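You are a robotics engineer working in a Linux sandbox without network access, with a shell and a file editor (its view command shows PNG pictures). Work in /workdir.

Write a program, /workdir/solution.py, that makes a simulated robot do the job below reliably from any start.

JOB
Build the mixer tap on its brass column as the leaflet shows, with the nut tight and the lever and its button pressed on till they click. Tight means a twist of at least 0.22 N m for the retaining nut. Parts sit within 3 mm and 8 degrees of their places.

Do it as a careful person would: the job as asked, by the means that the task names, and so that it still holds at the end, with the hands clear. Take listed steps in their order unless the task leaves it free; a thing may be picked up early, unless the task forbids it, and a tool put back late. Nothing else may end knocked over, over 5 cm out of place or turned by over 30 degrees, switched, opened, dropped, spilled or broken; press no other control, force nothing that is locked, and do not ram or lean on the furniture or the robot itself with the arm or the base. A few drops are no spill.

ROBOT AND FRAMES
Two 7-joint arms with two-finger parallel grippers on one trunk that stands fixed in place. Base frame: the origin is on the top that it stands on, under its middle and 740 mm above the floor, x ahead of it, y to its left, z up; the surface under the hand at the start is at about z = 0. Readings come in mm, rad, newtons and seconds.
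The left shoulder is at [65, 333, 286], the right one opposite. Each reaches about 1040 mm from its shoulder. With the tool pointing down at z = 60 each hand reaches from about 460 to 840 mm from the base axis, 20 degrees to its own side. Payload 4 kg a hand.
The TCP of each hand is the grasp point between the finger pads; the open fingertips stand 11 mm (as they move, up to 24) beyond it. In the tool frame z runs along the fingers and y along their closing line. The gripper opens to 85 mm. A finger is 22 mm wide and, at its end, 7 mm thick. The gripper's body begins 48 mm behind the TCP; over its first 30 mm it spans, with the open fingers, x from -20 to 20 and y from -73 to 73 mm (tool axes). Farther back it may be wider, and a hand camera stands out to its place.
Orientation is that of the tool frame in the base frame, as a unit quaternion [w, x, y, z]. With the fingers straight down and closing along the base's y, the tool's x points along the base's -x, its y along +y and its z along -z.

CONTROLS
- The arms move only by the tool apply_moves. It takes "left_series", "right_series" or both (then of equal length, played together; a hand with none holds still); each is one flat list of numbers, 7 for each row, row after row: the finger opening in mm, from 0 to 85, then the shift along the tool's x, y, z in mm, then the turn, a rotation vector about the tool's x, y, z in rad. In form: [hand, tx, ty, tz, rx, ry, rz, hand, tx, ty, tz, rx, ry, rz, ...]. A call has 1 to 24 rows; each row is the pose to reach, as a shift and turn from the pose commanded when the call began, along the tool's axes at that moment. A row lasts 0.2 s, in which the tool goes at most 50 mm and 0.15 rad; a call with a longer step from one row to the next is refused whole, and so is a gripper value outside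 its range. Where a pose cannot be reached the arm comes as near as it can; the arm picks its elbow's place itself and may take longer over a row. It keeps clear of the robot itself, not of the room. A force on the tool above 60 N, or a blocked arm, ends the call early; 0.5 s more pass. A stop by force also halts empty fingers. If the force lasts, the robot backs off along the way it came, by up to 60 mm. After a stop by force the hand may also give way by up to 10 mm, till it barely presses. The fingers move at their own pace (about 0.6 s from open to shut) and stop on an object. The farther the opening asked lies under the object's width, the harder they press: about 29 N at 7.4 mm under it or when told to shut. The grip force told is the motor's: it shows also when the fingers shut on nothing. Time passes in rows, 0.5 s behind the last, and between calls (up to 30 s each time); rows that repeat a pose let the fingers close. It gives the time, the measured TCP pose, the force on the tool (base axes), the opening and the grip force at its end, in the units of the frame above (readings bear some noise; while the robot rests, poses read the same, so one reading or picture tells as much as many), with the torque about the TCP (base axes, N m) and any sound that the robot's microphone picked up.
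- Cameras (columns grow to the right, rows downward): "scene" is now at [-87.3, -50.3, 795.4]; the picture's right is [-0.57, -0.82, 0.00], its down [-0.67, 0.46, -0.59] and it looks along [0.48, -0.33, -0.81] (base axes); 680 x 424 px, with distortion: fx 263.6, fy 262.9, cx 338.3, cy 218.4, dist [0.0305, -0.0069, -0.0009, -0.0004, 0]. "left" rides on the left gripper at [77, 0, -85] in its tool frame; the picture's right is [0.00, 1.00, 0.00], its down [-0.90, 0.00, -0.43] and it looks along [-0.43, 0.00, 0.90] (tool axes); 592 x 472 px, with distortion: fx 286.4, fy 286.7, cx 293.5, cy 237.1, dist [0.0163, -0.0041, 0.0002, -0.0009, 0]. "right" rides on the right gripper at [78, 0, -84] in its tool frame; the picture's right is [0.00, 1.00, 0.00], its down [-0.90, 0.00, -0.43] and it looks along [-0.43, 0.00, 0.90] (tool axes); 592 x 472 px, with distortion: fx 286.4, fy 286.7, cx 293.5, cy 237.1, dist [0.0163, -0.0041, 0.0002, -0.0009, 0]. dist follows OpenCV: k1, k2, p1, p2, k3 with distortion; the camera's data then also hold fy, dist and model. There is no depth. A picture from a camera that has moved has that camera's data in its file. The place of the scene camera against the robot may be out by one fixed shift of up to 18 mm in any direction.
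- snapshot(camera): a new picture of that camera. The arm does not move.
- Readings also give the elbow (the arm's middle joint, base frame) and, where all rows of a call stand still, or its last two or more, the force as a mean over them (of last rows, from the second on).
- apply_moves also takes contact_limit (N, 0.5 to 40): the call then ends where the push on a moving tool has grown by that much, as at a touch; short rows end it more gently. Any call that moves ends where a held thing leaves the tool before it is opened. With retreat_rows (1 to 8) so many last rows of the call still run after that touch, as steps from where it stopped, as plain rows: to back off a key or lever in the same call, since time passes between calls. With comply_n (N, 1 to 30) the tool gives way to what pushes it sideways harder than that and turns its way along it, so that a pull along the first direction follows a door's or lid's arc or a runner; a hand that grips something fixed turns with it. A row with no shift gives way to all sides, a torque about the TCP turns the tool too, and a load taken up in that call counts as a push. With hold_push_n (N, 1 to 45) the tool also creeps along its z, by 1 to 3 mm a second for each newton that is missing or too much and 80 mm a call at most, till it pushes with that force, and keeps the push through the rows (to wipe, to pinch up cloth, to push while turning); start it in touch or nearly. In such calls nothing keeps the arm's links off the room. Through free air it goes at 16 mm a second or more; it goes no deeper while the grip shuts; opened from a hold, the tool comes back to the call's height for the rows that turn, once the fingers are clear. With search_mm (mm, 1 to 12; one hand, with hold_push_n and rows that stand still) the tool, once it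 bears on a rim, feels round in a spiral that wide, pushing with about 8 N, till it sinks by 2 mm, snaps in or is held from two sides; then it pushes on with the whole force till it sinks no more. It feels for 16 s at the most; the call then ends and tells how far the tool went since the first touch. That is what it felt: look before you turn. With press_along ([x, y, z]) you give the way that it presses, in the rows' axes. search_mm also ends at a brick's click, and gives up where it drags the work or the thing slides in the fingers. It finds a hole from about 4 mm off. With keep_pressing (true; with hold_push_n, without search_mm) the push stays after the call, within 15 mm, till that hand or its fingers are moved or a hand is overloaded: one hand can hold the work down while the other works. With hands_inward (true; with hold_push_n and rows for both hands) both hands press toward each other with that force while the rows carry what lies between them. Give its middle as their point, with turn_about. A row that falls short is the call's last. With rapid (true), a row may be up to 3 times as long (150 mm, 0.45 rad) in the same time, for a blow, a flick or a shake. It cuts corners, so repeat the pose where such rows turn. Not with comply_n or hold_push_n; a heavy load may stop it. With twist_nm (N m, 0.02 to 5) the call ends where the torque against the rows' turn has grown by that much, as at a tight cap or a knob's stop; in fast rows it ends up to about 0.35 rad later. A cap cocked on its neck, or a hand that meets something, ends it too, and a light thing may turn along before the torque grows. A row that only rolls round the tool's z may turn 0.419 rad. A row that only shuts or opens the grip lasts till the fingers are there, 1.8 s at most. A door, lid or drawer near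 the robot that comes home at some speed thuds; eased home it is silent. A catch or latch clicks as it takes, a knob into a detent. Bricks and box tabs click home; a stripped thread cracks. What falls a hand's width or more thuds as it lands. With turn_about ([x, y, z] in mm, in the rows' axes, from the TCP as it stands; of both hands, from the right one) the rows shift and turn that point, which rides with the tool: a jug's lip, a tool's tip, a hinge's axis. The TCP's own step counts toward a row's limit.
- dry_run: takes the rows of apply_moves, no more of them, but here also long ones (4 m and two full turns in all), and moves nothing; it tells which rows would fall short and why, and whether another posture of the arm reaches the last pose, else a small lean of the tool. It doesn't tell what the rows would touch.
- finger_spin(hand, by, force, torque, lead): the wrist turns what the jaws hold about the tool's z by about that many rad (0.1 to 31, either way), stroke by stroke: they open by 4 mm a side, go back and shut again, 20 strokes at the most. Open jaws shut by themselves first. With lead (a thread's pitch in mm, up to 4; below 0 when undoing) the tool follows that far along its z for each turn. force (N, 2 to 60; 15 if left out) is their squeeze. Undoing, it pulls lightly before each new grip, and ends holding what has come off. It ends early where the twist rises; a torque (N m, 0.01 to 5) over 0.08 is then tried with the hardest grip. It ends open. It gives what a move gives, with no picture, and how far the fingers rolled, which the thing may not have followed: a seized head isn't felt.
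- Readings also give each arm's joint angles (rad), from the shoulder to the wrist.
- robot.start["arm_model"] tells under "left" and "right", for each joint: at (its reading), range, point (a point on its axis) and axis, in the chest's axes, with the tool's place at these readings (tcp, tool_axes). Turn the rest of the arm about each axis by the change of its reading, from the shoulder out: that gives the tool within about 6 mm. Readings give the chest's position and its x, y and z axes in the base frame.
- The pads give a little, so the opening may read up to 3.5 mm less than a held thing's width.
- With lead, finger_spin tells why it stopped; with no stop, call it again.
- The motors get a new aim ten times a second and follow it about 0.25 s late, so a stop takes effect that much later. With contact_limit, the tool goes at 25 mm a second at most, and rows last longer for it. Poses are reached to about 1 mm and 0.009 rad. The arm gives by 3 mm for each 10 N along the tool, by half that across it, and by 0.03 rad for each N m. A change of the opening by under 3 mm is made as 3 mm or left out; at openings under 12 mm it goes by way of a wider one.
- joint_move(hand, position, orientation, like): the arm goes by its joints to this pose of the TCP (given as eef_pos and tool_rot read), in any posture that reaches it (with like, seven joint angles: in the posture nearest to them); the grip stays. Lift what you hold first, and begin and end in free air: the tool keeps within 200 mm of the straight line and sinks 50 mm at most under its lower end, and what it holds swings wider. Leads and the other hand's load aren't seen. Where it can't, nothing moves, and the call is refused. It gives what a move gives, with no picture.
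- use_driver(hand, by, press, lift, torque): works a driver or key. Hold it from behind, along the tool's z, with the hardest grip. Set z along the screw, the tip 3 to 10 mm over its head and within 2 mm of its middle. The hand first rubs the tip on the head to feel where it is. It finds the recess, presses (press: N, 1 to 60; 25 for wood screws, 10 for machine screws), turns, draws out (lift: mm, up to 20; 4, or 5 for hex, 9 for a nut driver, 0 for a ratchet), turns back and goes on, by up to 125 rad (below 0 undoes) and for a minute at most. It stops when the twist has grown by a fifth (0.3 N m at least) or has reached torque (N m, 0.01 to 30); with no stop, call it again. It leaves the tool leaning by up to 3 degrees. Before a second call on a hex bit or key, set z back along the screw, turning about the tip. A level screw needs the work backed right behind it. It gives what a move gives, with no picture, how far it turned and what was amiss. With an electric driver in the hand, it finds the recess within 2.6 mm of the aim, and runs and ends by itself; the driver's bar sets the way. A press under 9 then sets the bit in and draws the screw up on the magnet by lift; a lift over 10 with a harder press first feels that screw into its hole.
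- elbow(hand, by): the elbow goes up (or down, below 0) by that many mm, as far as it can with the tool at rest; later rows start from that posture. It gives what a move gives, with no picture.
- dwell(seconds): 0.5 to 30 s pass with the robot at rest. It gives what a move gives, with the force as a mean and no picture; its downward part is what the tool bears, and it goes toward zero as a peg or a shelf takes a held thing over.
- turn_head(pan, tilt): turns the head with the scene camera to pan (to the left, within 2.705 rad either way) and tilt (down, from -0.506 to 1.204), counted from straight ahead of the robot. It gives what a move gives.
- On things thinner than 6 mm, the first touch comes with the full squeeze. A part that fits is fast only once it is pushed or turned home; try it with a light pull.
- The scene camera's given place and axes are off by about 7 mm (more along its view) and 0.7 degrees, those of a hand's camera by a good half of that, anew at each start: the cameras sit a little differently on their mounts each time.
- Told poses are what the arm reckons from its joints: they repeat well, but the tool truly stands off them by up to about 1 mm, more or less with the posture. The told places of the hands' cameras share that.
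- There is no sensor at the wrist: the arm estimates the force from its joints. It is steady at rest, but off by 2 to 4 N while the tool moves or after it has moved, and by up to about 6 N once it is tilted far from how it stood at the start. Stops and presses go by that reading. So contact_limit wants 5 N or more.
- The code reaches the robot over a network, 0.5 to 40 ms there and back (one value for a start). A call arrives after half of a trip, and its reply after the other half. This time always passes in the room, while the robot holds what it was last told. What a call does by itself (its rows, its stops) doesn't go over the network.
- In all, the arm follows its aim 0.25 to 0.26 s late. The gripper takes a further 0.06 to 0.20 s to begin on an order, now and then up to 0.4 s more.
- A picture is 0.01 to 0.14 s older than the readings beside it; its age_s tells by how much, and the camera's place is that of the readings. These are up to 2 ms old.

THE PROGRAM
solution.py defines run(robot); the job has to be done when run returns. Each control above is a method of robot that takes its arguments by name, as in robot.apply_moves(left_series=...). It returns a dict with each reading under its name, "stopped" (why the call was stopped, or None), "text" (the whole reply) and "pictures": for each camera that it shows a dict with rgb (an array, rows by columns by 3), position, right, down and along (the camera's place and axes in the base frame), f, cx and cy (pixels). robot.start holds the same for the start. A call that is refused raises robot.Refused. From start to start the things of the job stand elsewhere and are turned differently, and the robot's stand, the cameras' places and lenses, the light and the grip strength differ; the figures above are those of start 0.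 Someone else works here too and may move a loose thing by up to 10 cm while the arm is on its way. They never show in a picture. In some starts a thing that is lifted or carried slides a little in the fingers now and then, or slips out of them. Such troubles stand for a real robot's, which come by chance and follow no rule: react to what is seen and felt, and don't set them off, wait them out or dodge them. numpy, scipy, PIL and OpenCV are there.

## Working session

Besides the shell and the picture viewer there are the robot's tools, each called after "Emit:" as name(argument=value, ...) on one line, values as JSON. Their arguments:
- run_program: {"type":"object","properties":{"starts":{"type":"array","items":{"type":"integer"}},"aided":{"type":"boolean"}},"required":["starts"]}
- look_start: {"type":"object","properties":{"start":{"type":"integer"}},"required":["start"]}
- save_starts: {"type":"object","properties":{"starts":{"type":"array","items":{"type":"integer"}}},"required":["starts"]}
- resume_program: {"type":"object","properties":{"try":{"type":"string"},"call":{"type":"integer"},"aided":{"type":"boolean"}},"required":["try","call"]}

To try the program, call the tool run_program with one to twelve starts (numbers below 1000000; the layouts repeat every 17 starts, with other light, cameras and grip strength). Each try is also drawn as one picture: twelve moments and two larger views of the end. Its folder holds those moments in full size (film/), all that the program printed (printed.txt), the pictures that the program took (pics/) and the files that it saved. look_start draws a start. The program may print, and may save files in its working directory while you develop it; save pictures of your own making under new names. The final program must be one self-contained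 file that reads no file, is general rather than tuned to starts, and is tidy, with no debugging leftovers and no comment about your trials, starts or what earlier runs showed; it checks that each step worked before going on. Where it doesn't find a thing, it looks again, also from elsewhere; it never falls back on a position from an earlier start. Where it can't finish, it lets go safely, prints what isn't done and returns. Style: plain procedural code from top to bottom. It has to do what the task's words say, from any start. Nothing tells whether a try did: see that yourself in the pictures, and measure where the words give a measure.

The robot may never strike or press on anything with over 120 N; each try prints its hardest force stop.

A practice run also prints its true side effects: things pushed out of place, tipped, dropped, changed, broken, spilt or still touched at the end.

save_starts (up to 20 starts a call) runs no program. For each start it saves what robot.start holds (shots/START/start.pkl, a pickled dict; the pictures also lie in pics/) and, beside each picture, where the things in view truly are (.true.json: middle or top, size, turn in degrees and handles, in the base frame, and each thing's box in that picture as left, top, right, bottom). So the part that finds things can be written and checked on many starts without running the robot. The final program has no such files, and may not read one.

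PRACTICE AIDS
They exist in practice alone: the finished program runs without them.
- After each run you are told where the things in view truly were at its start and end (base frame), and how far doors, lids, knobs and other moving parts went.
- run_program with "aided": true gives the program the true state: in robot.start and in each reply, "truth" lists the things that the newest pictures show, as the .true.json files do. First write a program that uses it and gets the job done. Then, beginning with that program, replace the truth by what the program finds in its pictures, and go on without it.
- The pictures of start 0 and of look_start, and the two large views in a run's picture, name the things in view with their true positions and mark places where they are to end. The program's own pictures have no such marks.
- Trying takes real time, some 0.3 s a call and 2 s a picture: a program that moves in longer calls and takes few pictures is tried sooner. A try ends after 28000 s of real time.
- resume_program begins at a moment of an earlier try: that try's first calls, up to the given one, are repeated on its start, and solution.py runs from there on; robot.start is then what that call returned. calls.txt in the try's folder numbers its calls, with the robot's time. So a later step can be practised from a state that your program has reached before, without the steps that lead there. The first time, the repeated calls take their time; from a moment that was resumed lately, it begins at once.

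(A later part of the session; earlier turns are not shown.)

Emit:
run_program(starts=[207,209,212,217], aided=true)

```text
start 207: the program ran to its end; ended at 723 s after 433 calls; force stops 0; side effects: mixer limiter is still touched; picture: runs/038_start207/film.png
truly, at the start (base frame, mm): foot ring middle [265.0, -87.0, 6.0], turned 16.0 degrees; glide ring middle [157.0, -336.0, 4.0], turned -108.0 degrees; swivel spout middle [426.0, -245.0, 32.0], turned -160.0 degrees; glide ring middle [225.0, -769.0, 4.0], turned -4.0 degrees; mixer cartridge middle [320.0, -630.0, 35.0], turned -37.0 degrees; limiter ring middle [262.0, -179.0, 5.0], turned 146.0 degrees; cover dome middle [213.0, -473.0, 22.0], turned -154.0 degrees; retaining nut middle [110.0, -738.0, 15.0], turned -173.0 degrees; tap lever middle [426.0, -729.0, 17.0], turned 42.0 degrees; cover button middle [173.0, -548.0, 8.0], turned -16.0 degrees; filter cartridge middle [355.0, 155.0, 48.0], turned 50.0 degrees; filter cartridge middle [285.0, 85.0, 48.0], turned 25.0 degrees; spout rest middle [410.0, -219.0, 23.0], turned -15.0 degrees; filter cartridge middle [255.0, 175.0, 48.0], turned 0.0 degrees; filter housing middle [395.0, 347.0, 93.0], turned -90.0 degrees
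truly, at the end (base frame, mm): foot ring middle [265.0, -87.0, 6.0], turned 16.0 degrees; glide ring middle [157.0, -336.0, 4.0], turned -108.0 degrees; swivel spout middle [426.0, -245.0, 32.0], turned -160.0 degrees; glide ring middle [210.0, -636.0, 4.0], turned -78.0 degrees; mixer cartridge middle [301.0, -714.0, 35.0], turned 161.0 degrees; limiter ring middle [274.0, -170.0, 330.0], turned 146.0 degrees; cover dome middle [351.0, -865.0, 30.0], turned -151.0 degrees; retaining nut middle [110.0, -738.0, 15.0], turned -173.0 degrees; tap lever middle [426.0, -729.0, 17.0], turned 42.0 degrees; cover button middle [173.0, -548.0, 8.0], turned -16.0 degrees; filter housing middle [395.0, 347.0, 93.0], turned -90.0 degrees; stained cartridge middle [395.0, 347.0, 82.0], turned -10.0 degrees; filter base middle [395.0, 415.0, 85.0], turned -90.0 degrees; filter cartridge middle [355.0, 155.0, 48.0], turned 50.0 degrees; filter cartridge middle [255.0, 175.0, 48.0], turned 0.0 degrees; spout rest middle [410.0, -219.0, 23.0], turned -15.0 degrees

start 209: the program ran to its end; ended at 1213 s after 737 calls; force stops 0; side effects: none; picture: runs/038_start209/film.png
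truly, at the start (base frame, mm): foot ring middle [218.0, -336.0, 6.0], turned 83.0 degrees; glide ring middle [371.0, -286.0, 4.0], turned -101.0 degrees; swivel spout middle [410.0, 0.0, 28.0], turned 65.0 degrees; glide ring middle [278.0, -631.0, 4.0], turned -133.0 degrees; mixer cartridge middle [371.0, -653.0, 35.0], turned 37.0 degrees; limiter ring middle [142.0, -203.0, 5.0], turned -24.0 degrees; cover dome middle [268.0, -444.0, 22.0], turned -18.0 degrees; retaining nut middle [327.0, -795.0, 15.0], turned -130.0 degrees; tap lever middle [262.0, -543.0, 17.0], turned -100.0 degrees; cover button middle [421.0, -548.0, 8.0], turned -85.0 degrees; spout rest middle [425.0, -119.0, 23.0], turned -6.0 degrees; filter cartridge middle [285.0, 135.0, 48.0], turned 25.0 degrees; filter cartridge middle [355.0, 205.0, 48.0], turned 50.0 degrees; filter cartridge middle [255.0, 225.0, 48.0], turned 0.0 degrees
truly, at the end (base frame, mm): foot ring middle [218.0, -336.0, 6.0], turned 83.0 degrees; glide ring middle [401.0, -810.0, 29.0], turned 102.0 degrees; swivel spout middle [410.0, 0.0, 28.0], turned 65.0 degrees; glide ring middle [249.0, -112.0, 4.0], turned -45.0 degrees; limiter ring middle [251.0, -569.0, 5.0], turned -119.0 degrees; cover dome middle [268.0, -444.0, 22.0], turned -18.0 degrees; retaining nut middle [250.0, -216.0, 25.0], turned -4.0 degrees; tap lever middle [263.0, -727.0, 17.0], turned 180.0 degrees; filter housing middle [395.0, 397.0, 93.0], turned -90.0 degrees; stained cartridge middle [395.0, 397.0, 82.0], turned -10.0 degrees; filter housing middle [395.0, 492.0, 93.0], turned -90.0 degrees; stained cartridge middle [395.0, 492.0, 82.0], turned -10.0 degrees; filter cartridge middle [355.0, 205.0, 48.0], turned 50.0 degrees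; filter cartridge middle [285.0, 135.0, 48.0], turned 25.0 degrees; filter cartridge middle [255.0, 225.0, 48.0], turned 0.0 degrees; filter base middle [395.0, 465.0, 85.0], turned -90.0 degrees

start 212: the program ran to its end; ended at 1752 s after 1000 calls; force stops 0; side effects: none; picture: runs/038_start212/film.png
truly, at the start (base frame, mm): foot ring middle [233.0, -24.0, 6.0], turned 83.0 degrees; glide ring middle [222.0, -267.0, 4.0], turned 75.0 degrees; swivel spout middle [471.0, -147.0, 36.0], turned 104.0 degrees; glide ring middle [277.0, -747.0, 4.0], turned -131.0 degrees; mixer cartridge middle [406.0, -698.0, 35.0], turned 65.0 degrees; limiter ring middle [226.0, -105.0, 5.0], turned 65.0 degrees; cover dome middle [379.0, -618.0, 22.0], turned -73.0 degrees; retaining nut middle [261.0, -591.0, 15.0], turned -61.0 degrees; tap lever middle [223.0, -428.0, 17.0], turned -2.0 degrees; cover button middle [161.0, -711.0, 8.0], turned 74.0 degrees; spout rest middle [421.0, -139.0, 23.0], turned 14.0 degrees; leaflet middle [626.0, -433.0, 133.0], turned -92.0 degrees; filter cartridge middle [285.0, 135.0, 48.0], turned 25.0 degrees; filter cartridge middle [355.0, 205.0, 48.0], turned 50.0 degrees
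truly, at the end (base frame, mm): foot ring middle [233.0, -24.0, 6.0], turned 83.0 degrees; glide ring middle [222.0, -267.0, 4.0], turned 75.0 degrees; swivel spout middle [471.0, -147.0, 36.0], turned 104.0 degrees; glide ring middle [347.0, -767.0, 29.0], turned 153.0 degrees; mixer cartridge middle [250.0, -768.0, 35.0], turned 40.0 degrees; limiter ring middle [250.0, -517.0, 5.0], turned -100.0 degrees; cover dome middle [295.0, -143.0, 22.0], turned 157.0 degrees; retaining nut middle [220.0, -650.0, 15.0], turned -68.0 degrees; tap lever middle [223.0, -428.0, 17.0], turned -2.0 degrees; cover button middle [200.0, -116.0, 8.0], turned -33.0 degrees; filter housing middle [395.0, 397.0, 93.0], turned -90.0 degrees; filter housing middle [395.0, 492.0, 93.0], turned -90.0 degrees; stained cartridge middle [395.0, 492.0, 82.0], turned -10.0 degrees; filter cartridge middle [355.0, 205.0, 48.0], turned 50.0 degrees; filter cartridge middle [285.0, 135.0, 48.0], turned 25.0 degrees; filter cartridge middle [255.0, 225.0, 48.0], turned 0.0 degrees

start 217: the program ran to its end; ended at 1699 s after 968 calls; force stops 0; side effects: none; picture: runs/038_start217/film.png
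truly, at the start (base frame, mm): foot ring middle [239.0, -397.0, 6.0], turned -170.0 degrees; glide ring middle [280.0, 29.0, 4.0], turned 129.0 degrees; swivel spout middle [235.0, -156.0, 28.0], turned -87.0 degrees; glide ring middle [265.0, -487.0, 4.0], turned -180.0 degrees; mixer cartridge middle [309.0, -303.0, 35.0], turned -43.0 degrees; limiter ring middle [240.0, -269.0, 5.0], turned 11.0 degrees; cover dome middle [449.0, -644.0, 22.0], turned 122.0 degrees; tap lever middle [481.0, -417.0, 17.0], turned -3.0 degrees; cover button middle [275.0, -584.0, 8.0], turned 53.0 degrees; leaflet middle [628.0, -430.0, 133.0], turned -89.0 degrees; spout rest middle [395.0, -162.0, 23.0], turned 0.0 degrees; filter cartridge middle [355.0, 205.0, 48.0], turned 50.0 degrees; filter cartridge middle [285.0, 135.0, 48.0], turned 25.0 degrees; filter cartridge middle [255.0, 225.0, 48.0], turned 0.0 degrees
truly, at the end (base frame, mm): glide ring middle [280.0, -63.0, 4.0], turned 130.0 degrees; swivel spout middle [235.0, -156.0, 28.0], turned -87.0 degrees; glide ring middle [265.0, -487.0, 4.0], turned -180.0 degrees; mixer cartridge middle [250.0, -766.0, 35.0], turned -59.0 degrees; limiter ring middle [250.0, -213.0, 5.0], turned 1.0 degrees; retaining nut middle [199.0, -611.0, 15.0], turned -126.0 degrees; tap lever middle [269.0, -934.0, 17.0], turned -40.0 degrees; cover button middle [200.0, -363.0, 8.0], turned -169.0 degrees; filter housing middle [395.0, 397.0, 93.0], turned -90.0 degrees; stained cartridge middle [395.0, 397.0, 82.0], turned -10.0 degrees; filter housing middle [395.0, 492.0, 93.0], turned -90.0 degrees; stained cartridge middle [395.0, 492.0, 82.0], turned -10.0 degrees; filter cartridge middle [355.0, 205.0, 48.0], turned 50.0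 degrees; filter cartridge middle [255.0, 225.0, 48.0], turned 0.0 degrees; filter housing middle [395.0, 587.0, 93.0], turned -90.0 degrees; filter base middle [395.0, 465.0, 85.0], turned -90.0 degrees
```

```bash
cd /workdir; for f in runs/038*/log.txt; do echo "### $f"; grep -vE "T hold|T lying|turn cost|^cal|^plate|untwist|inspect" $f | cut -c1-190; done
```

```text
### runs/038_start207/log.txt
== dome 71
POSE dome 21 true 0 [(0.43, 0), (0.37, 168), (0.36, 124)] [-0.8  0.6 -0.5]
 turn right from 0.0 to 1.57 leans 0.59 0.98 [ 360. -884.   29.]
 turn hover 0.24 [ 0.5 -0.6  0. ]
 shut 58.7
POSE dome 26 true 90 [(0.74, 93), (0.68, 99), (0.67, 74)] [ 1.2 -1.5 -0.1]
TROUBLE dome no hand can take the dome where it has fallen
== lever 159
POSE lever 41 true 0 [(0.77, 2), (0.74, 148), (0.68, 105)] [ 2.4 -1.4  1.1]
TROUBLE lever no hand can take the lever where it has fallen
== glide ring 210
POSE glide ring 56 true 0 [(0.82, 1), (0.82, 179), (0.26, 76)] [0.5 0.4 1.1]
 turn right from 0.0 to 1.57 leans 0.2 1.37 [ 250. -569.   28.]
 turn hover 0.76 [-0.   0.   1.1]
 shut 56.3
right hand would fall short: row 19, 20, 21, 22, 23, 24 (row 19: joint 4 at its end (1 is at the shoulder); short by 19.0 mm and 0.052 rad; another posture of the arm reaches the last pose)
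joint move right [ 250. -548.  102.]
TROUBLE glide ring the right arm cannot reach [ 250. -548.  250.]
== cartridge 284
POSE cartridge 72 true 0 [(0.83, 1), (0.41, 89), (0.25, 177)] [2.  1.1 0.3]
 turn right from 0.0 to 1.57 leans 0.59 0.98 [ 237. -797.   18.]
 turn hover 0.73 [-0.5  0.2  0.3]
 shut 34.8
POSE cartridge 77 true 90 [(0.8, 90), (0.61, 19), (0.57, 113)] [ 1.1  0.6 -1.4]
 turn right from 1.57 to 0.0 leans 0.79 0.79 [ 300. -715.    0.]
 turn hover 0.72 [-0.1  0.2  0. ]
 shut 34.8
POSE cartridge 82 true 0 [(0.83, 1), (0.42, 90), (0.25, 175)] [-0.4 -1.6  0.3]
== limiter ring 403
POSE limiter ring 97 true 0 [(0.83, 180), (0.82, 0), (0.37, 104)] [ 0.2  0.4 -0.4]
 turn right from 3.14 to 1.57 leans 0.2 1.37 [ 297. -268.   17.]
 turn hover 0.87 [-0.1  0.1  0.1]
 shut 33.2
right hand would fall short: row 17, 18, 19, 20, 21, 22, 23, 24 (row 17: joint 4 at its end (1 is at the shoulder); short by 21.0 mm and 0.07 rad; another posture of the arm reaches the last
joint move right [ 288. -281.   92.]
TROUBLE limiter ring the right arm cannot reach [ 288. -281.  250.]
joint move right [ 326. -127.   54.]
CRASH ^
  File "solution.py", line 1810, in recover
    set_down(min(goals, key=lambda goal: way_cost(hand, [raised(compose(goal, grip), z) for z in (2, 40, 100)], balls, True)))
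    ~~~~~~~~^^^^^^^^^^^^^^^^^^^^^^^^^^^^^^^^^^^^^^^^^^^^^^^^^^^^^^^^^^^^^^^^^^^^^^^^^^^^^^^^^^^^^^^^^^^^^^^^^^^^^^^^^^^^^^^^^^
  File "solution.py", line 1494, in set_down
    travel(hand, *holding_at(goal, 70))
    ~~~~~~^^^^^^^^^^^^^^^^^^^^^^^^^^^^^
  File "solution.py", line 756, in travel
    reposture(hand, *(over[1] if posture(hand, *over[1]) is not None else (end[0] + UP * max(250 - end[0][2], 0), axes)))
    ~~~~~~~~~^^^^^^^^^^^^^^^^^^^^^^^^^^^^^^^^^^^^^^^^^^^^^^^^^^^^^^^^^^^^^^^^^^^^^^^^^^^^^^^^^^^^^^^^^^^^^^^^^^^^^^^^^^^^
  File "solution.py", line 209, in reposture
    raise Trouble("the %s arm cannot reach %s" % (hand, np.round(position)))
<run_path>.Trouble: the right arm cannot reach [ 326. -127.  250.]

### runs/038_start209/log.txt
== nut 67
POSE nut 21 true 0 [(0.82, 2), (0.67, 175), (0.55, 64)] [ 0.2 -0.2  0.7]
 turn right from 0.0 to 1.57 leans 0.69 0.88 [ 249. -230.   26.]
 turn hover 0.8 [ 0.2 -0.3  0.8]
 shut 50.4
POSE nut 26 true 90 [(0.87, 90), (0.64, 45), (0.64, 132)] [0.4 0.3 0.6]
TROUBLE nut no hand can take the nut where it has fallen
== dome 148
POSE dome 41 true 0 [(0.31, 0), (0.3, 179), (0.16, 77)] [   9.7 -187.5   -0.4]
 turn right from 0.0 to 1.57 leans 0.49 1.08 [ 237. -832.   29.]
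 turn hover 0.13 [0.1 0.  0. ]
TROUBLE dome the dome is no longer where it was
== lever 201
POSE lever 57 true 0 [(0.74, 3), (0.73, 159), (0.67, 117)] [-1.   0.5  1.3]
 turn right from 0.04 to 2.22 leans 1.18 1.08 [271. -98.  36.]
 turn hover 0.78 [-0.6 -0.2  0.3]
 shut 41.6
POSE lever 62 true 177 [(0.76, 170), (0.47, 82), (0.46, 26)] [0.2 1.5 4.1]
 turn right from 2.97 to 0.92 leans 0.88 1.18 [ 260. -775.   17.]
 turn hover 0.6 [-0.5  0.5 -2.8]
 shut 41.6
POSE lever 67 true 0 [(0.7, 15), (0.42, 99), (0.41, 158)] [ 1.1 -0.   3.9]
== glide ring 318
POSE glide ring 82 true 0 [(0.81, 1), (0.81, 178), (0.51, 15)] [-0.  -0.2  1.7]
 turn right from 0.0 to 1.57 leans 0.29 1.28 [ 404. -814.   28.]
 turn hover 0.73 [ 0.2 -0.2  1.4]
 shut 56.8
POSE glide ring 87 true 90 [(0.85, 90), (0.24, 24), (0.24, 159)] [0.8 0.  0.4]
 turn right from 1.57 to 2.75 leans 0.59 0.59 [ 250. -117.   18.]
 turn hover 0.89 [0.2 0.  1.1]
 shut 56.4
POSE glide ring 92 true 0 [(0.84, 1), (0.84, 179), (0.28, 84)] [1.1 0.1 1.1]
== cartridge 431
POSE cartridge 107 true 0 [(0.88, 0), (0.42, 88), (0.24, 179)] [-1.4  1.4  0.1]
 turn right from 0.0 to 1.57 leans 0.69 0.88 [ 215. -559.   18.]
  STOP 451 apply_moves stopped in row 20 (right hand): the arm was blocked (hand on something outside); the commanded pose is now the measured 
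TROUBLE cartridge the right arm was stopped on its way: stopped in row 20 (right hand): the arm was blocked (hand on something outside); the commanded pose is now the measured one
== limiter ring 484
joint move right [  69. -172.  139.]
POSE limiter ring 122 true 0 [(0.82, 180), (0.82, 1), (0.34, 92)] [ 0.3  0.9 -0.4]
 turn right from 3.14 to 1.57 leans 0.59 0.98 [ 352. -811.   17.]
joint move right [ 193. -183.   85.]
 turn hover 0.88 [ 0.3 -0.1  0. ]
 shut 32.8
POSE limiter ring 127 true 90 [(0.84, 90), (0.4, 83), (0.35, 141)] [ 0.1 -0.3 -0.3]
 turn right from 1.57 to 2.65 leans 0.49 0.59 [ 249. -563.   16.]
 turn hover 0.89 [ 0.1 -0.3  0. ]
 shut 32.8
POSE limiter ring 132 true 0 [(0.83, 0), (0.82, 179), (0.33, 89)] [ 0.1 -0.8 -0.4]
== foot ring 600
POSE foot ring 147 true 0 [(0.75, 180), (0.75, 0), (0.25, 83)] [153.6  50.    0. ]
 turn right from 3.14 to 1.57 leans 0.39 1.18 [ 394. -816.   28.]
 turn hover 0.69 [0.1 0.  0. ]
 shut 56.8
  SLID 628 apply_moves [-176.7  -71.8  -29. ] tilt 0 z [0.0, 12.0] w 56.8
  SLID 629 apply_moves [-119.5 -346.2 -108.3] tilt 0 z [0.0, 12.0] w 56.8
  SLID 630 apply_moves [ -86.4 -344.3 -122.3] tilt 0 z [0.0, 12.0] w 56.8
  SLID 631 apply_moves [ -55.9 -344.5 -135.3] tilt 0 z [0.0, 12.0] w 56.8
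POSE foot ring 152 true 0 [(0.7, 92), (0.24, 153), (0.22, 44)] [ 183.5 -474.1   22.6]
== button 681
POSE button 167 true 0 [(0.85, 153), (0.81, 1), (0.76, 72)] [0.9 0.8 2.4]
 turn right from 0.0 to 1.57 leans 0.69 0.88 [ 203. -508.   10.]
 turn hover 0.84 [-0.2 -0.1  0.1]
TROUBLE button a finger met something beside the button
### runs/038_start212/log.txt
== nut 70
POSE nut 21 true 0 [(0.83, 1), (0.76, 180), (0.57, 59)] [ 0.6 -1.3  0.4]
 turn right from 0.0 to 1.57 leans 0.59 0.98 [ 296. -151.   26.]
 turn hover 0.03 [ 0.4 -0.2  0. ]
TROUBLE nut the nut is no longer where it was
== dome 129
POSE dome 38 true 0 [(0.45, 0), (0.36, 175), (0.36, 106)] [ 0.6 -0.4 -0.3]
 turn right from 0.0 to 1.57 leans 0.59 0.98 [ 421. -818.   29.]
 turn hover 0.76 [ 0.8 -0.5  0.1]
 shut 59.6
POSE dome 43 true 90 [(0.73, 89), (0.69, 82), (0.68, 101)] [ 2.2 -1.  -0.1]
 turn right from 1.57 to 3.14 leans 0.29 1.28 [ 400. -816.   43.]
 turn hover 0.77 [-0.1 -0.1  0.5]
 shut 58.8
POSE dome 48 true 180 [(0.42, 179), (0.4, 27), (0.37, 60)] [ 1.3 -1.5  1.7]
 turn right from 3.14 to 1.57 leans 0.69 0.88 [ 302. -187.   29.]
 turn hover 0.61 [-0.2 -0.1  2.8]
 shut 58.8
POSE dome 53 true 90 [(0.74, 90), (0.64, 111), (0.63, 71)] [ 1.8 -0.7 -0.1]
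 turn right from 1.57 to 0.49 leans 0.29 0.79 [ 298. -156.   14.]
 turn hover 0.84 [0.2 0.2 0.4]
 shut 59.2
  SLID 256 apply_moves [-1.6 -1.1  0.3] tilt 28 z [66.0, 143.0] w 59.2
POSE dome 58 true 0 [(0.44, 1), (0.39, 131), (0.39, 131)] [ 0.   0.1 -0. ]
== lever 312
POSE lever 74 true 0 [(0.72, 2), (0.7, 159), (0.64, 101)] [ 0.3 -3.9  1.2]
 turn right from 0.04 to 2.22 leans 0.88 1.37 [ 302. -177.   34.]
 turn hover 0.06 [-0.1  0.5  0.1]
TROUBLE lever the lever is no longer where it was
== glide ring 370
POSE glide ring 91 true 0 [(0.8, 177), (0.79, 2), (0.27, 78)] [ 1.  -0.8  1.3]
 turn right from 3.14 to 1.57 leans 0.29 1.28 [ 396. -814.   28.]
 turn hover 0.68 [-0.  -0.1  1.1]
 shut 56.0
POSE glide ring 96 true 90 [(0.83, 89), (0.23, 131), (0.23, 47)] [ 0.6 -1.   0.9]
 turn right from 1.57 to 0.39 leans 0.59 0.59 [ 349. -617.   11.]
 turn hover 0.89 [ 0.  -0.3  0. ]
 shut 55.6
  SLID 429 apply_moves [1.  1.5 0.2] tilt 22 z [66.0, 103.0] w 55.6
POSE glide ring 101 true 0 [(0.79, 2), (0.79, 178), (0.26, 85)] [ 0.4 -1.6  1.5]
== cartridge 485
POSE cartridge 117 true 0 [(0.81, 1), (0.41, 89), (0.26, 175)] [-1.6 -0.5  0.3]
 turn right from 0.0 to 1.57 leans 0.69 0.88 [ 222. -787.   18.]
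 turn hover 0.84 [ 0.4 -0.   0.5]
 shut 34.8
  SLID 513 apply_moves [-0.1 -1.6  0.9] tilt 72 z [130.0, 201.0] w 34.8
POSE cartridge 122 true 90 [(0.86, 90), (0.58, 2), (0.51, 113)] [ 2.  -2.3  1.6]
 turn right from 1.57 to 0.0 leans 0.79 0.79 [ 250. -766.    0.]
 turn hover 0.76 [-0.1  0.   0. ]
 shut 34.8
  SLID 546 apply_moves [ 0.4  1.7 -0.9] tilt 0 z [70.0, 140.0] w 34.8
POSE cartridge 127 true 0 [(0.83, 1), (0.39, 90), (0.25, 176)] [-1.1  0.5  0.3]
== limiter ring 602
POSE limiter ring 143 true 0 [(0.81, 179), (0.81, 1), (0.34, 80)] [ 0.5  0.8 -0.3]
 turn right from 3.14 to 1.57 leans 0.59 0.98 [ 350. -711.   17.]
 turn hover 0.82 [0.1 0.  0. ]
 shut 33.2
POSE limiter ring 148 true 90 [(0.84, 90), (0.83, 89), (0.82, 93)] [ 0.2 -1.1 -0.3]
 turn right from 1.57 to 2.65 leans 0.49 0.59 [ 250. -514.   16.]
 turn hover 0.84 [ 0.5 -0.   0.1]
 shut 33.2
POSE limiter ring 153 true 0 [(0.82, 180), (0.81, 0), (0.33, 89)] [ 0.5 -1.3 -0.5]
== foot ring 726
POSE foot ring 169 true 0 [(0.71, 179), (0.71, 1), (0.24, 83)] [ 116.8 -593.9    0.3]
 turn right from 3.14 to 1.57 leans 0.49 1.08 [ 353. -760.   28.]
 turn hover 0.47 [-0.1  0.1  0. ]
 shut 56.0
  SLID 755 apply_moves [  27.4  165.7 -780.2] tilt 0 z [0.0, 12.0] w 56.0
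  SLID 756 apply_moves [ 108.   165.  -823.8] tilt 0 z [0.0, 12.0] w 56.0
  SLID 757 apply_moves [ 139.2  169.  -834.9] tilt 0 z [0.0, 12.0] w 56.0
  SLID 758 apply_moves [ 165.8  166.8 -852.9] tilt 0 z [0.0, 12.0] w 56.0
  SLID 759 apply_moves [ 168.2  168.  -852.9] tilt 0 z [0.0, 12.0] w 56.0
POSE foot ring 174 true 0 [(0.64, 89), (0.24, 155), (0.24, 23)] [ 115.5 -743.5   22.2]
== button 811
POSE button 190 true 0 [(0.77, 164), (0.68, 27), (0.67, 71)] [ 0.  -1.8  1.3]
 turn right from 0.46 to 1.53 leans 0.41 0.69 [ 202. -173.    9.]
 turn hover 0.82 [-0.1  0.2  0.1]
 shut 18.4
  SLID 843 apply_moves [-1.5  1.5 -0.1] tilt 62 z [29.0, 57.0] w 18.4
POSE button 195 true 53 [(0.79, 168), (0.71, 64), (0.67, 1)] [-0.1  1.3  0.7]
 turn right from 1.13 to 3.09 leans 0.88 1.08 [ 400. -616.   19.]
 turn hover 0.61 [ 0.3 -0.6 -0.2]
 shut 19.2
  SLID 877 apply_moves [ 1.2 -1.5  1.1] tilt 159 z [3.0, 25.0] w 19.2
POSE button 200 true 180 [(0.76, 179), (0.61, 71), (0.55, 1)] [ 0.5 -0.3 -0.9]
 turn right from 3.14 to 1.57 leans 0.59 0.98 [ 394. -620.    9.]
 turn hover 0.79 [-0.1  0.2  0.1]
 shut 18.0
POSE button 205 true 90 [(0.79, 166), (0.72, 79), (0.67, 1)] [ 1.3 -1.  -0. ]
 turn right from 1.57 to 0.0 leans 0.59 0.98 [ 200. -116.    4.]
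 turn hover 0.76 [-0.   0.2  0.2]
 shut 17.6
  SLID 942 apply_moves [-1.7 -0.5  1.3] tilt 1 z [75.0, 91.0] w 17.6
POSE button 210 true 0 [(0.8, 173), (0.72, 0), (0.71, 75)] [ 0.6 -0.   1.7]
### runs/038_start217/log.txt
== nut 68
POSE nut 21 true 0 [(0.84, 2), (0.76, 177), (0.58, 45)] [0.  0.6 1. ]
 turn right from 0.0 to 1.57 leans 0.69 0.88 [ 298. -729.   26.]
 turn hover 0.93 [-0.2 -0.1  0.5]
 shut 50.7
  STOP 95 apply_moves stopped in row 6 (right hand): the held thing left the tool; the commanded pose is now the measured one
TROUBLE nut the right arm was stopped on its way: stopped in row 6 (right hand): the held thing left the tool; the commanded pose is now the measured one
== dome 129
POSE dome 37 true 0 [(0.47, 1), (0.41, 130), (0.39, 116)] [1.4 0.6 0.2]
 turn right from 0.0 to 1.57 leans 0.59 0.98 [ 230. -723.   29.]
 turn hover 0.74 [-0.1 -0.2  0.4]
 shut 59.3
POSE dome 42 true 90 [(0.75, 86), (0.74, 88), (0.66, 122)] [-1.7 -1.   0.3]
 turn right from 1.57 to 3.14 leans 0.49 1.08 [ 400. -615.   43.]
 turn hover 0.76 [0.6 0.5 1. ]
 shut 59.3
POSE dome 47 true 180 [(0.45, 179), (0.43, 27), (0.41, 119)] [0.4 0.6 1.8]
 turn right from 3.14 to 1.57 leans 0.59 0.98 [ 264. -699.   29.]
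 turn hover 0.6 [0.2 0.5 3.8]
 shut 58.8
  SLID 223 apply_moves [-2.   0.7  0.5] tilt 122 z [107.0, 200.0] w 58.5
  SLID 224 apply_moves [ 0.3  0.2 -0.6] tilt 87 z [53.0, 138.0] w 58.5
POSE dome 52 true 90 [(0.77, 89), (0.69, 107), (0.66, 70)] [0.5 2.3 0.4]
 turn right from 1.57 to 0.49 leans 0.29 0.79 [ 305. -656.   14.]
 turn hover 0.76 [ 0.1 -0.1  0.5]
 shut 58.5
  STOP 258 apply_moves stopped in row 6 (right hand): the held thing left the tool; the commanded pose is now the measured one
  SLID 258 apply_moves [-64.    7.9 -10.3] tilt 0 z [0.0, 43.0] w 17.9
TROUBLE dome the dome slipped out
== lever 296
POSE lever 68 true 0 [(0.67, 1), (0.66, 156), (0.56, 109)] [-0.5 -1.8  1.5]
 turn right from 0.02 to 2.24 leans 0.88 1.37 [ 291. -853.   78.]
 turn hover 0.83 [ 0.1  0.6 -0.1]
 shut 42.1
POSE lever 73 true 0 [(0.34, 87), (0.0, 0), (0.0, 180)] [17.8 72.8 10.2]
== glide ring 381
POSE glide ring 88 true 0 [(0.74, 1), (0.74, 179), (0.25, 102)] [0.7 0.2 0.7]
 turn right from 0.0 to 1.57 leans 0.29 1.28 [ 404. -713.   28.]
 turn hover 0.9 [-0.   0.1  0.3]
 shut 0.0
TROUBLE glide ring the fingers did not close on the glide ring as they should
== cartridge 441
POSE cartridge 104 true 0 [(0.84, 1), (0.4, 88), (0.24, 179)] [1.3 1.1 0.5]
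 turn right from 0.0 to 1.57 leans 0.79 0.79 [ 215. -714.   18.]
 turn hover 0.8 [ 0.2 -0.1  1.3]
 shut 37.2
POSE cartridge 109 true 90 [(0.87, 89), (0.61, 20), (0.53, 113)] [1.1 2.5 0.8]
 turn right from 1.57 to 0.0 leans 0.79 0.79 [ 250. -765.    0.]
 turn hover 0.66 [-0.1 -0.1  0. ]
 shut 36.4
POSE cartridge 114 true 0 [(0.87, 1), (0.42, 88), (0.25, 172)] [1.9 1.4 0.5]
== limiter ring 559
POSE limiter ring 129 true 0 [(0.82, 179), (0.82, 1), (0.34, 104)] [-0.1  0.4 -0.3]
 turn right from 3.14 to 1.57 leans 0.59 0.98 [ 200. -110.   17.]
 turn hover 0.8 [-0.2 -0.1  0.2]
 shut 33.5
POSE limiter ring 134 true 90 [(0.74, 88), (0.74, 88), (0.74, 91)] [-0.2  0.4 -0.2]
 turn right from 1.57 to 0.49 leans 0.39 0.69 [ 251. -216.    8.]
 turn hover 0.88 [-0.1 -0.   0.1]
 shut 33.3
POSE limiter ring 139 true 0 [(0.81, 180), (0.81, 1), (0.38, 100)] [-0.5  0.4 -0.4]
== foot ring 673
POSE foot ring 154 true 0 [(0.58, 173), (0.58, 8), (0.26, 82)] [0.  0.5 3.2]
 turn right from 3.14 to 1.57 leans 0.59 0.98 [ 202. -320.   28.]
 turn hover 0.8 [-0.1  0.1  1.6]
 shut 57.2
  SLID 702 apply_moves [ 4.2 -0.   2.4] tilt 89 z [56.0, 131.0] w 56.7
POSE foot ring 159 true 90 [(0.6, 92), (0.25, 42), (0.25, 137)] [0.2 0.8 2.7]
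 turn right from 1.57 to 0.29 leans 0.79 0.49 [ 349. -713.    8.]
 turn hover 0.18 [-0.  -0.4  2.1]
 shut 56.7
POSE foot ring 164 true 0 [(0.6, 5), (0.59, 173), (0.21, 96)] [0.7 1.  2.6]
== button 788
POSE button 179 true 0 [(0.78, 161), (0.71, 0), (0.7, 76)] [-0.5 -0.3  2.3]
 turn right from 0.0 to 1.57 leans 0.69 0.88 [ 203. -358.   10.]
 turn hover 0.82 [-0.8 -0.5  1.1]
 shut 17.9
POSE button 184 true 90 [(0.79, 86), (0.76, 167), (0.76, 1)] [0.  0.4 0.1]
 turn right from 1.57 to 3.14 leans 0.79 0.79 [ 250. -365.   18.]
 turn hover 0.81 [0.1 0.2 0. ]
 shut 17.9
  SLID 847 apply_moves [-0.3  0.3  2. ] tilt 180 z [207.0, 223.0] w 17.7
POSE button 189 true 180 [(0.84, 176), (0.62, 65), (0.61, 0)] [-0.9  0.1 -0.4]
 turn right from 3.14 to 1.57 leans 0.59 0.98 [ 204. -708.    9.]
 turn hover 0.67 [-0.   0.   0.9]
 shut 17.9
POSE button 194 true 90 [(0.82, 92), (0.8, 156), (0.79, 2)] [ 0.3 -0.4  0.2]
 turn right from 1.57 to 0.0 leans 0.69 0.88 [ 200. -365.    1.]
 turn hover 0.86 [-0.4  0.3  0.1]
 shut 17.9
  SLID 912 apply_moves [-1.8  0.3  2.8] tilt 32 z [115.0, 139.0] w 17.7
POSE button 199 true 0 [(0.8, 2), (0.8, 167), (0.78, 65)] [-0.2  0.2 -0.3]
```

```bash
cd /workdir && ls && wc -l src/*.py && cat mk.sh
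```

```text
cal.pkl
dev.py
ed.py
lg.sh
lib0.py
main0.py
mk.sh
mont.py
pics
runs
shots
show.py
solution.py
src
src_bak_0945
src_bak_1100
start0
t_cal.py
t_cal2.py
t_cart.sh
t_close.py
t_col.py
t_colr.py
t_det.py
t_detr.py
t_e.py
t_fall.py
t_fit2.py
t_foot.py
t_foot2.py
t_geo.py
t_geo2.py
t_geo3.py
t_geo4.py
t_hold.py
t_hub.py
t_kin.py
t_leads.py
t_lk.py
t_map.py
t_over.py
t_pix.py
t_pl.py
t_pl2.py
t_pl3.py
t_plan.py
t_reg.py
t_ring.py
t_shadow.py
t_side.py
t_side2.py
t_sight.py
t_slip.py
t_slips.py
t_sp.py
t_sp2.py
t_spot.py
t_survey.py
t_top.py
t_tr.py
t_turn.py
t_v.py
t_yaw.py
t_yw.py
t_z.py
v
    72 src/a_head.py
    61 src/b_arm.py
   121 src/c_move.py
   120 src/d_cam.py
   132 src/e_fit.py
    53 src/f_plate.py
    92 src/g_parts.py
   138 src/h_room.py
   298 src/i_find.py
   114 src/j_fallen.py
   133 src/j_grasp.py
   165 src/k_handle.py
   118 src/k_turn.py
   243 src/l_build.py
    70 src/m_start.py
    23 src/n_main.py
    25 src/t1.py
    88 src/t2.py
    98 src/t3.py
    96 src/t3lib.py
   111 src/t4.py
    77 src/y1.py
    77 src/y2.py
    99 src/y3.py
    36 src/y4.py
   103 src/y5.py
    64 src/z_dev.py
    67 src/z_lib.py
  2894 total
#!/bin/bash
# usage: mk.sh main [layout]
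cd /workdir
cat src/[a-s]_*.py src/$1.py > solution.py
if [ -n "$2" ]; then python3 - <<P
import pickle,glob
R=sorted(glob.glob('/workdir/runs/00[89]_*/data.pkl'),key=lambda f:int(f.split('start')[1].split('/')[0]))
t=pickle.load(open(R[$2],'rb'))['truth']
s=open('solution.py').read().replace('__TRUE__',repr(t)); open('solution.py','w').write(s)
P
fi
python3 -c "import ast;ast.parse(open('/workdir/solution.py').read())"
```

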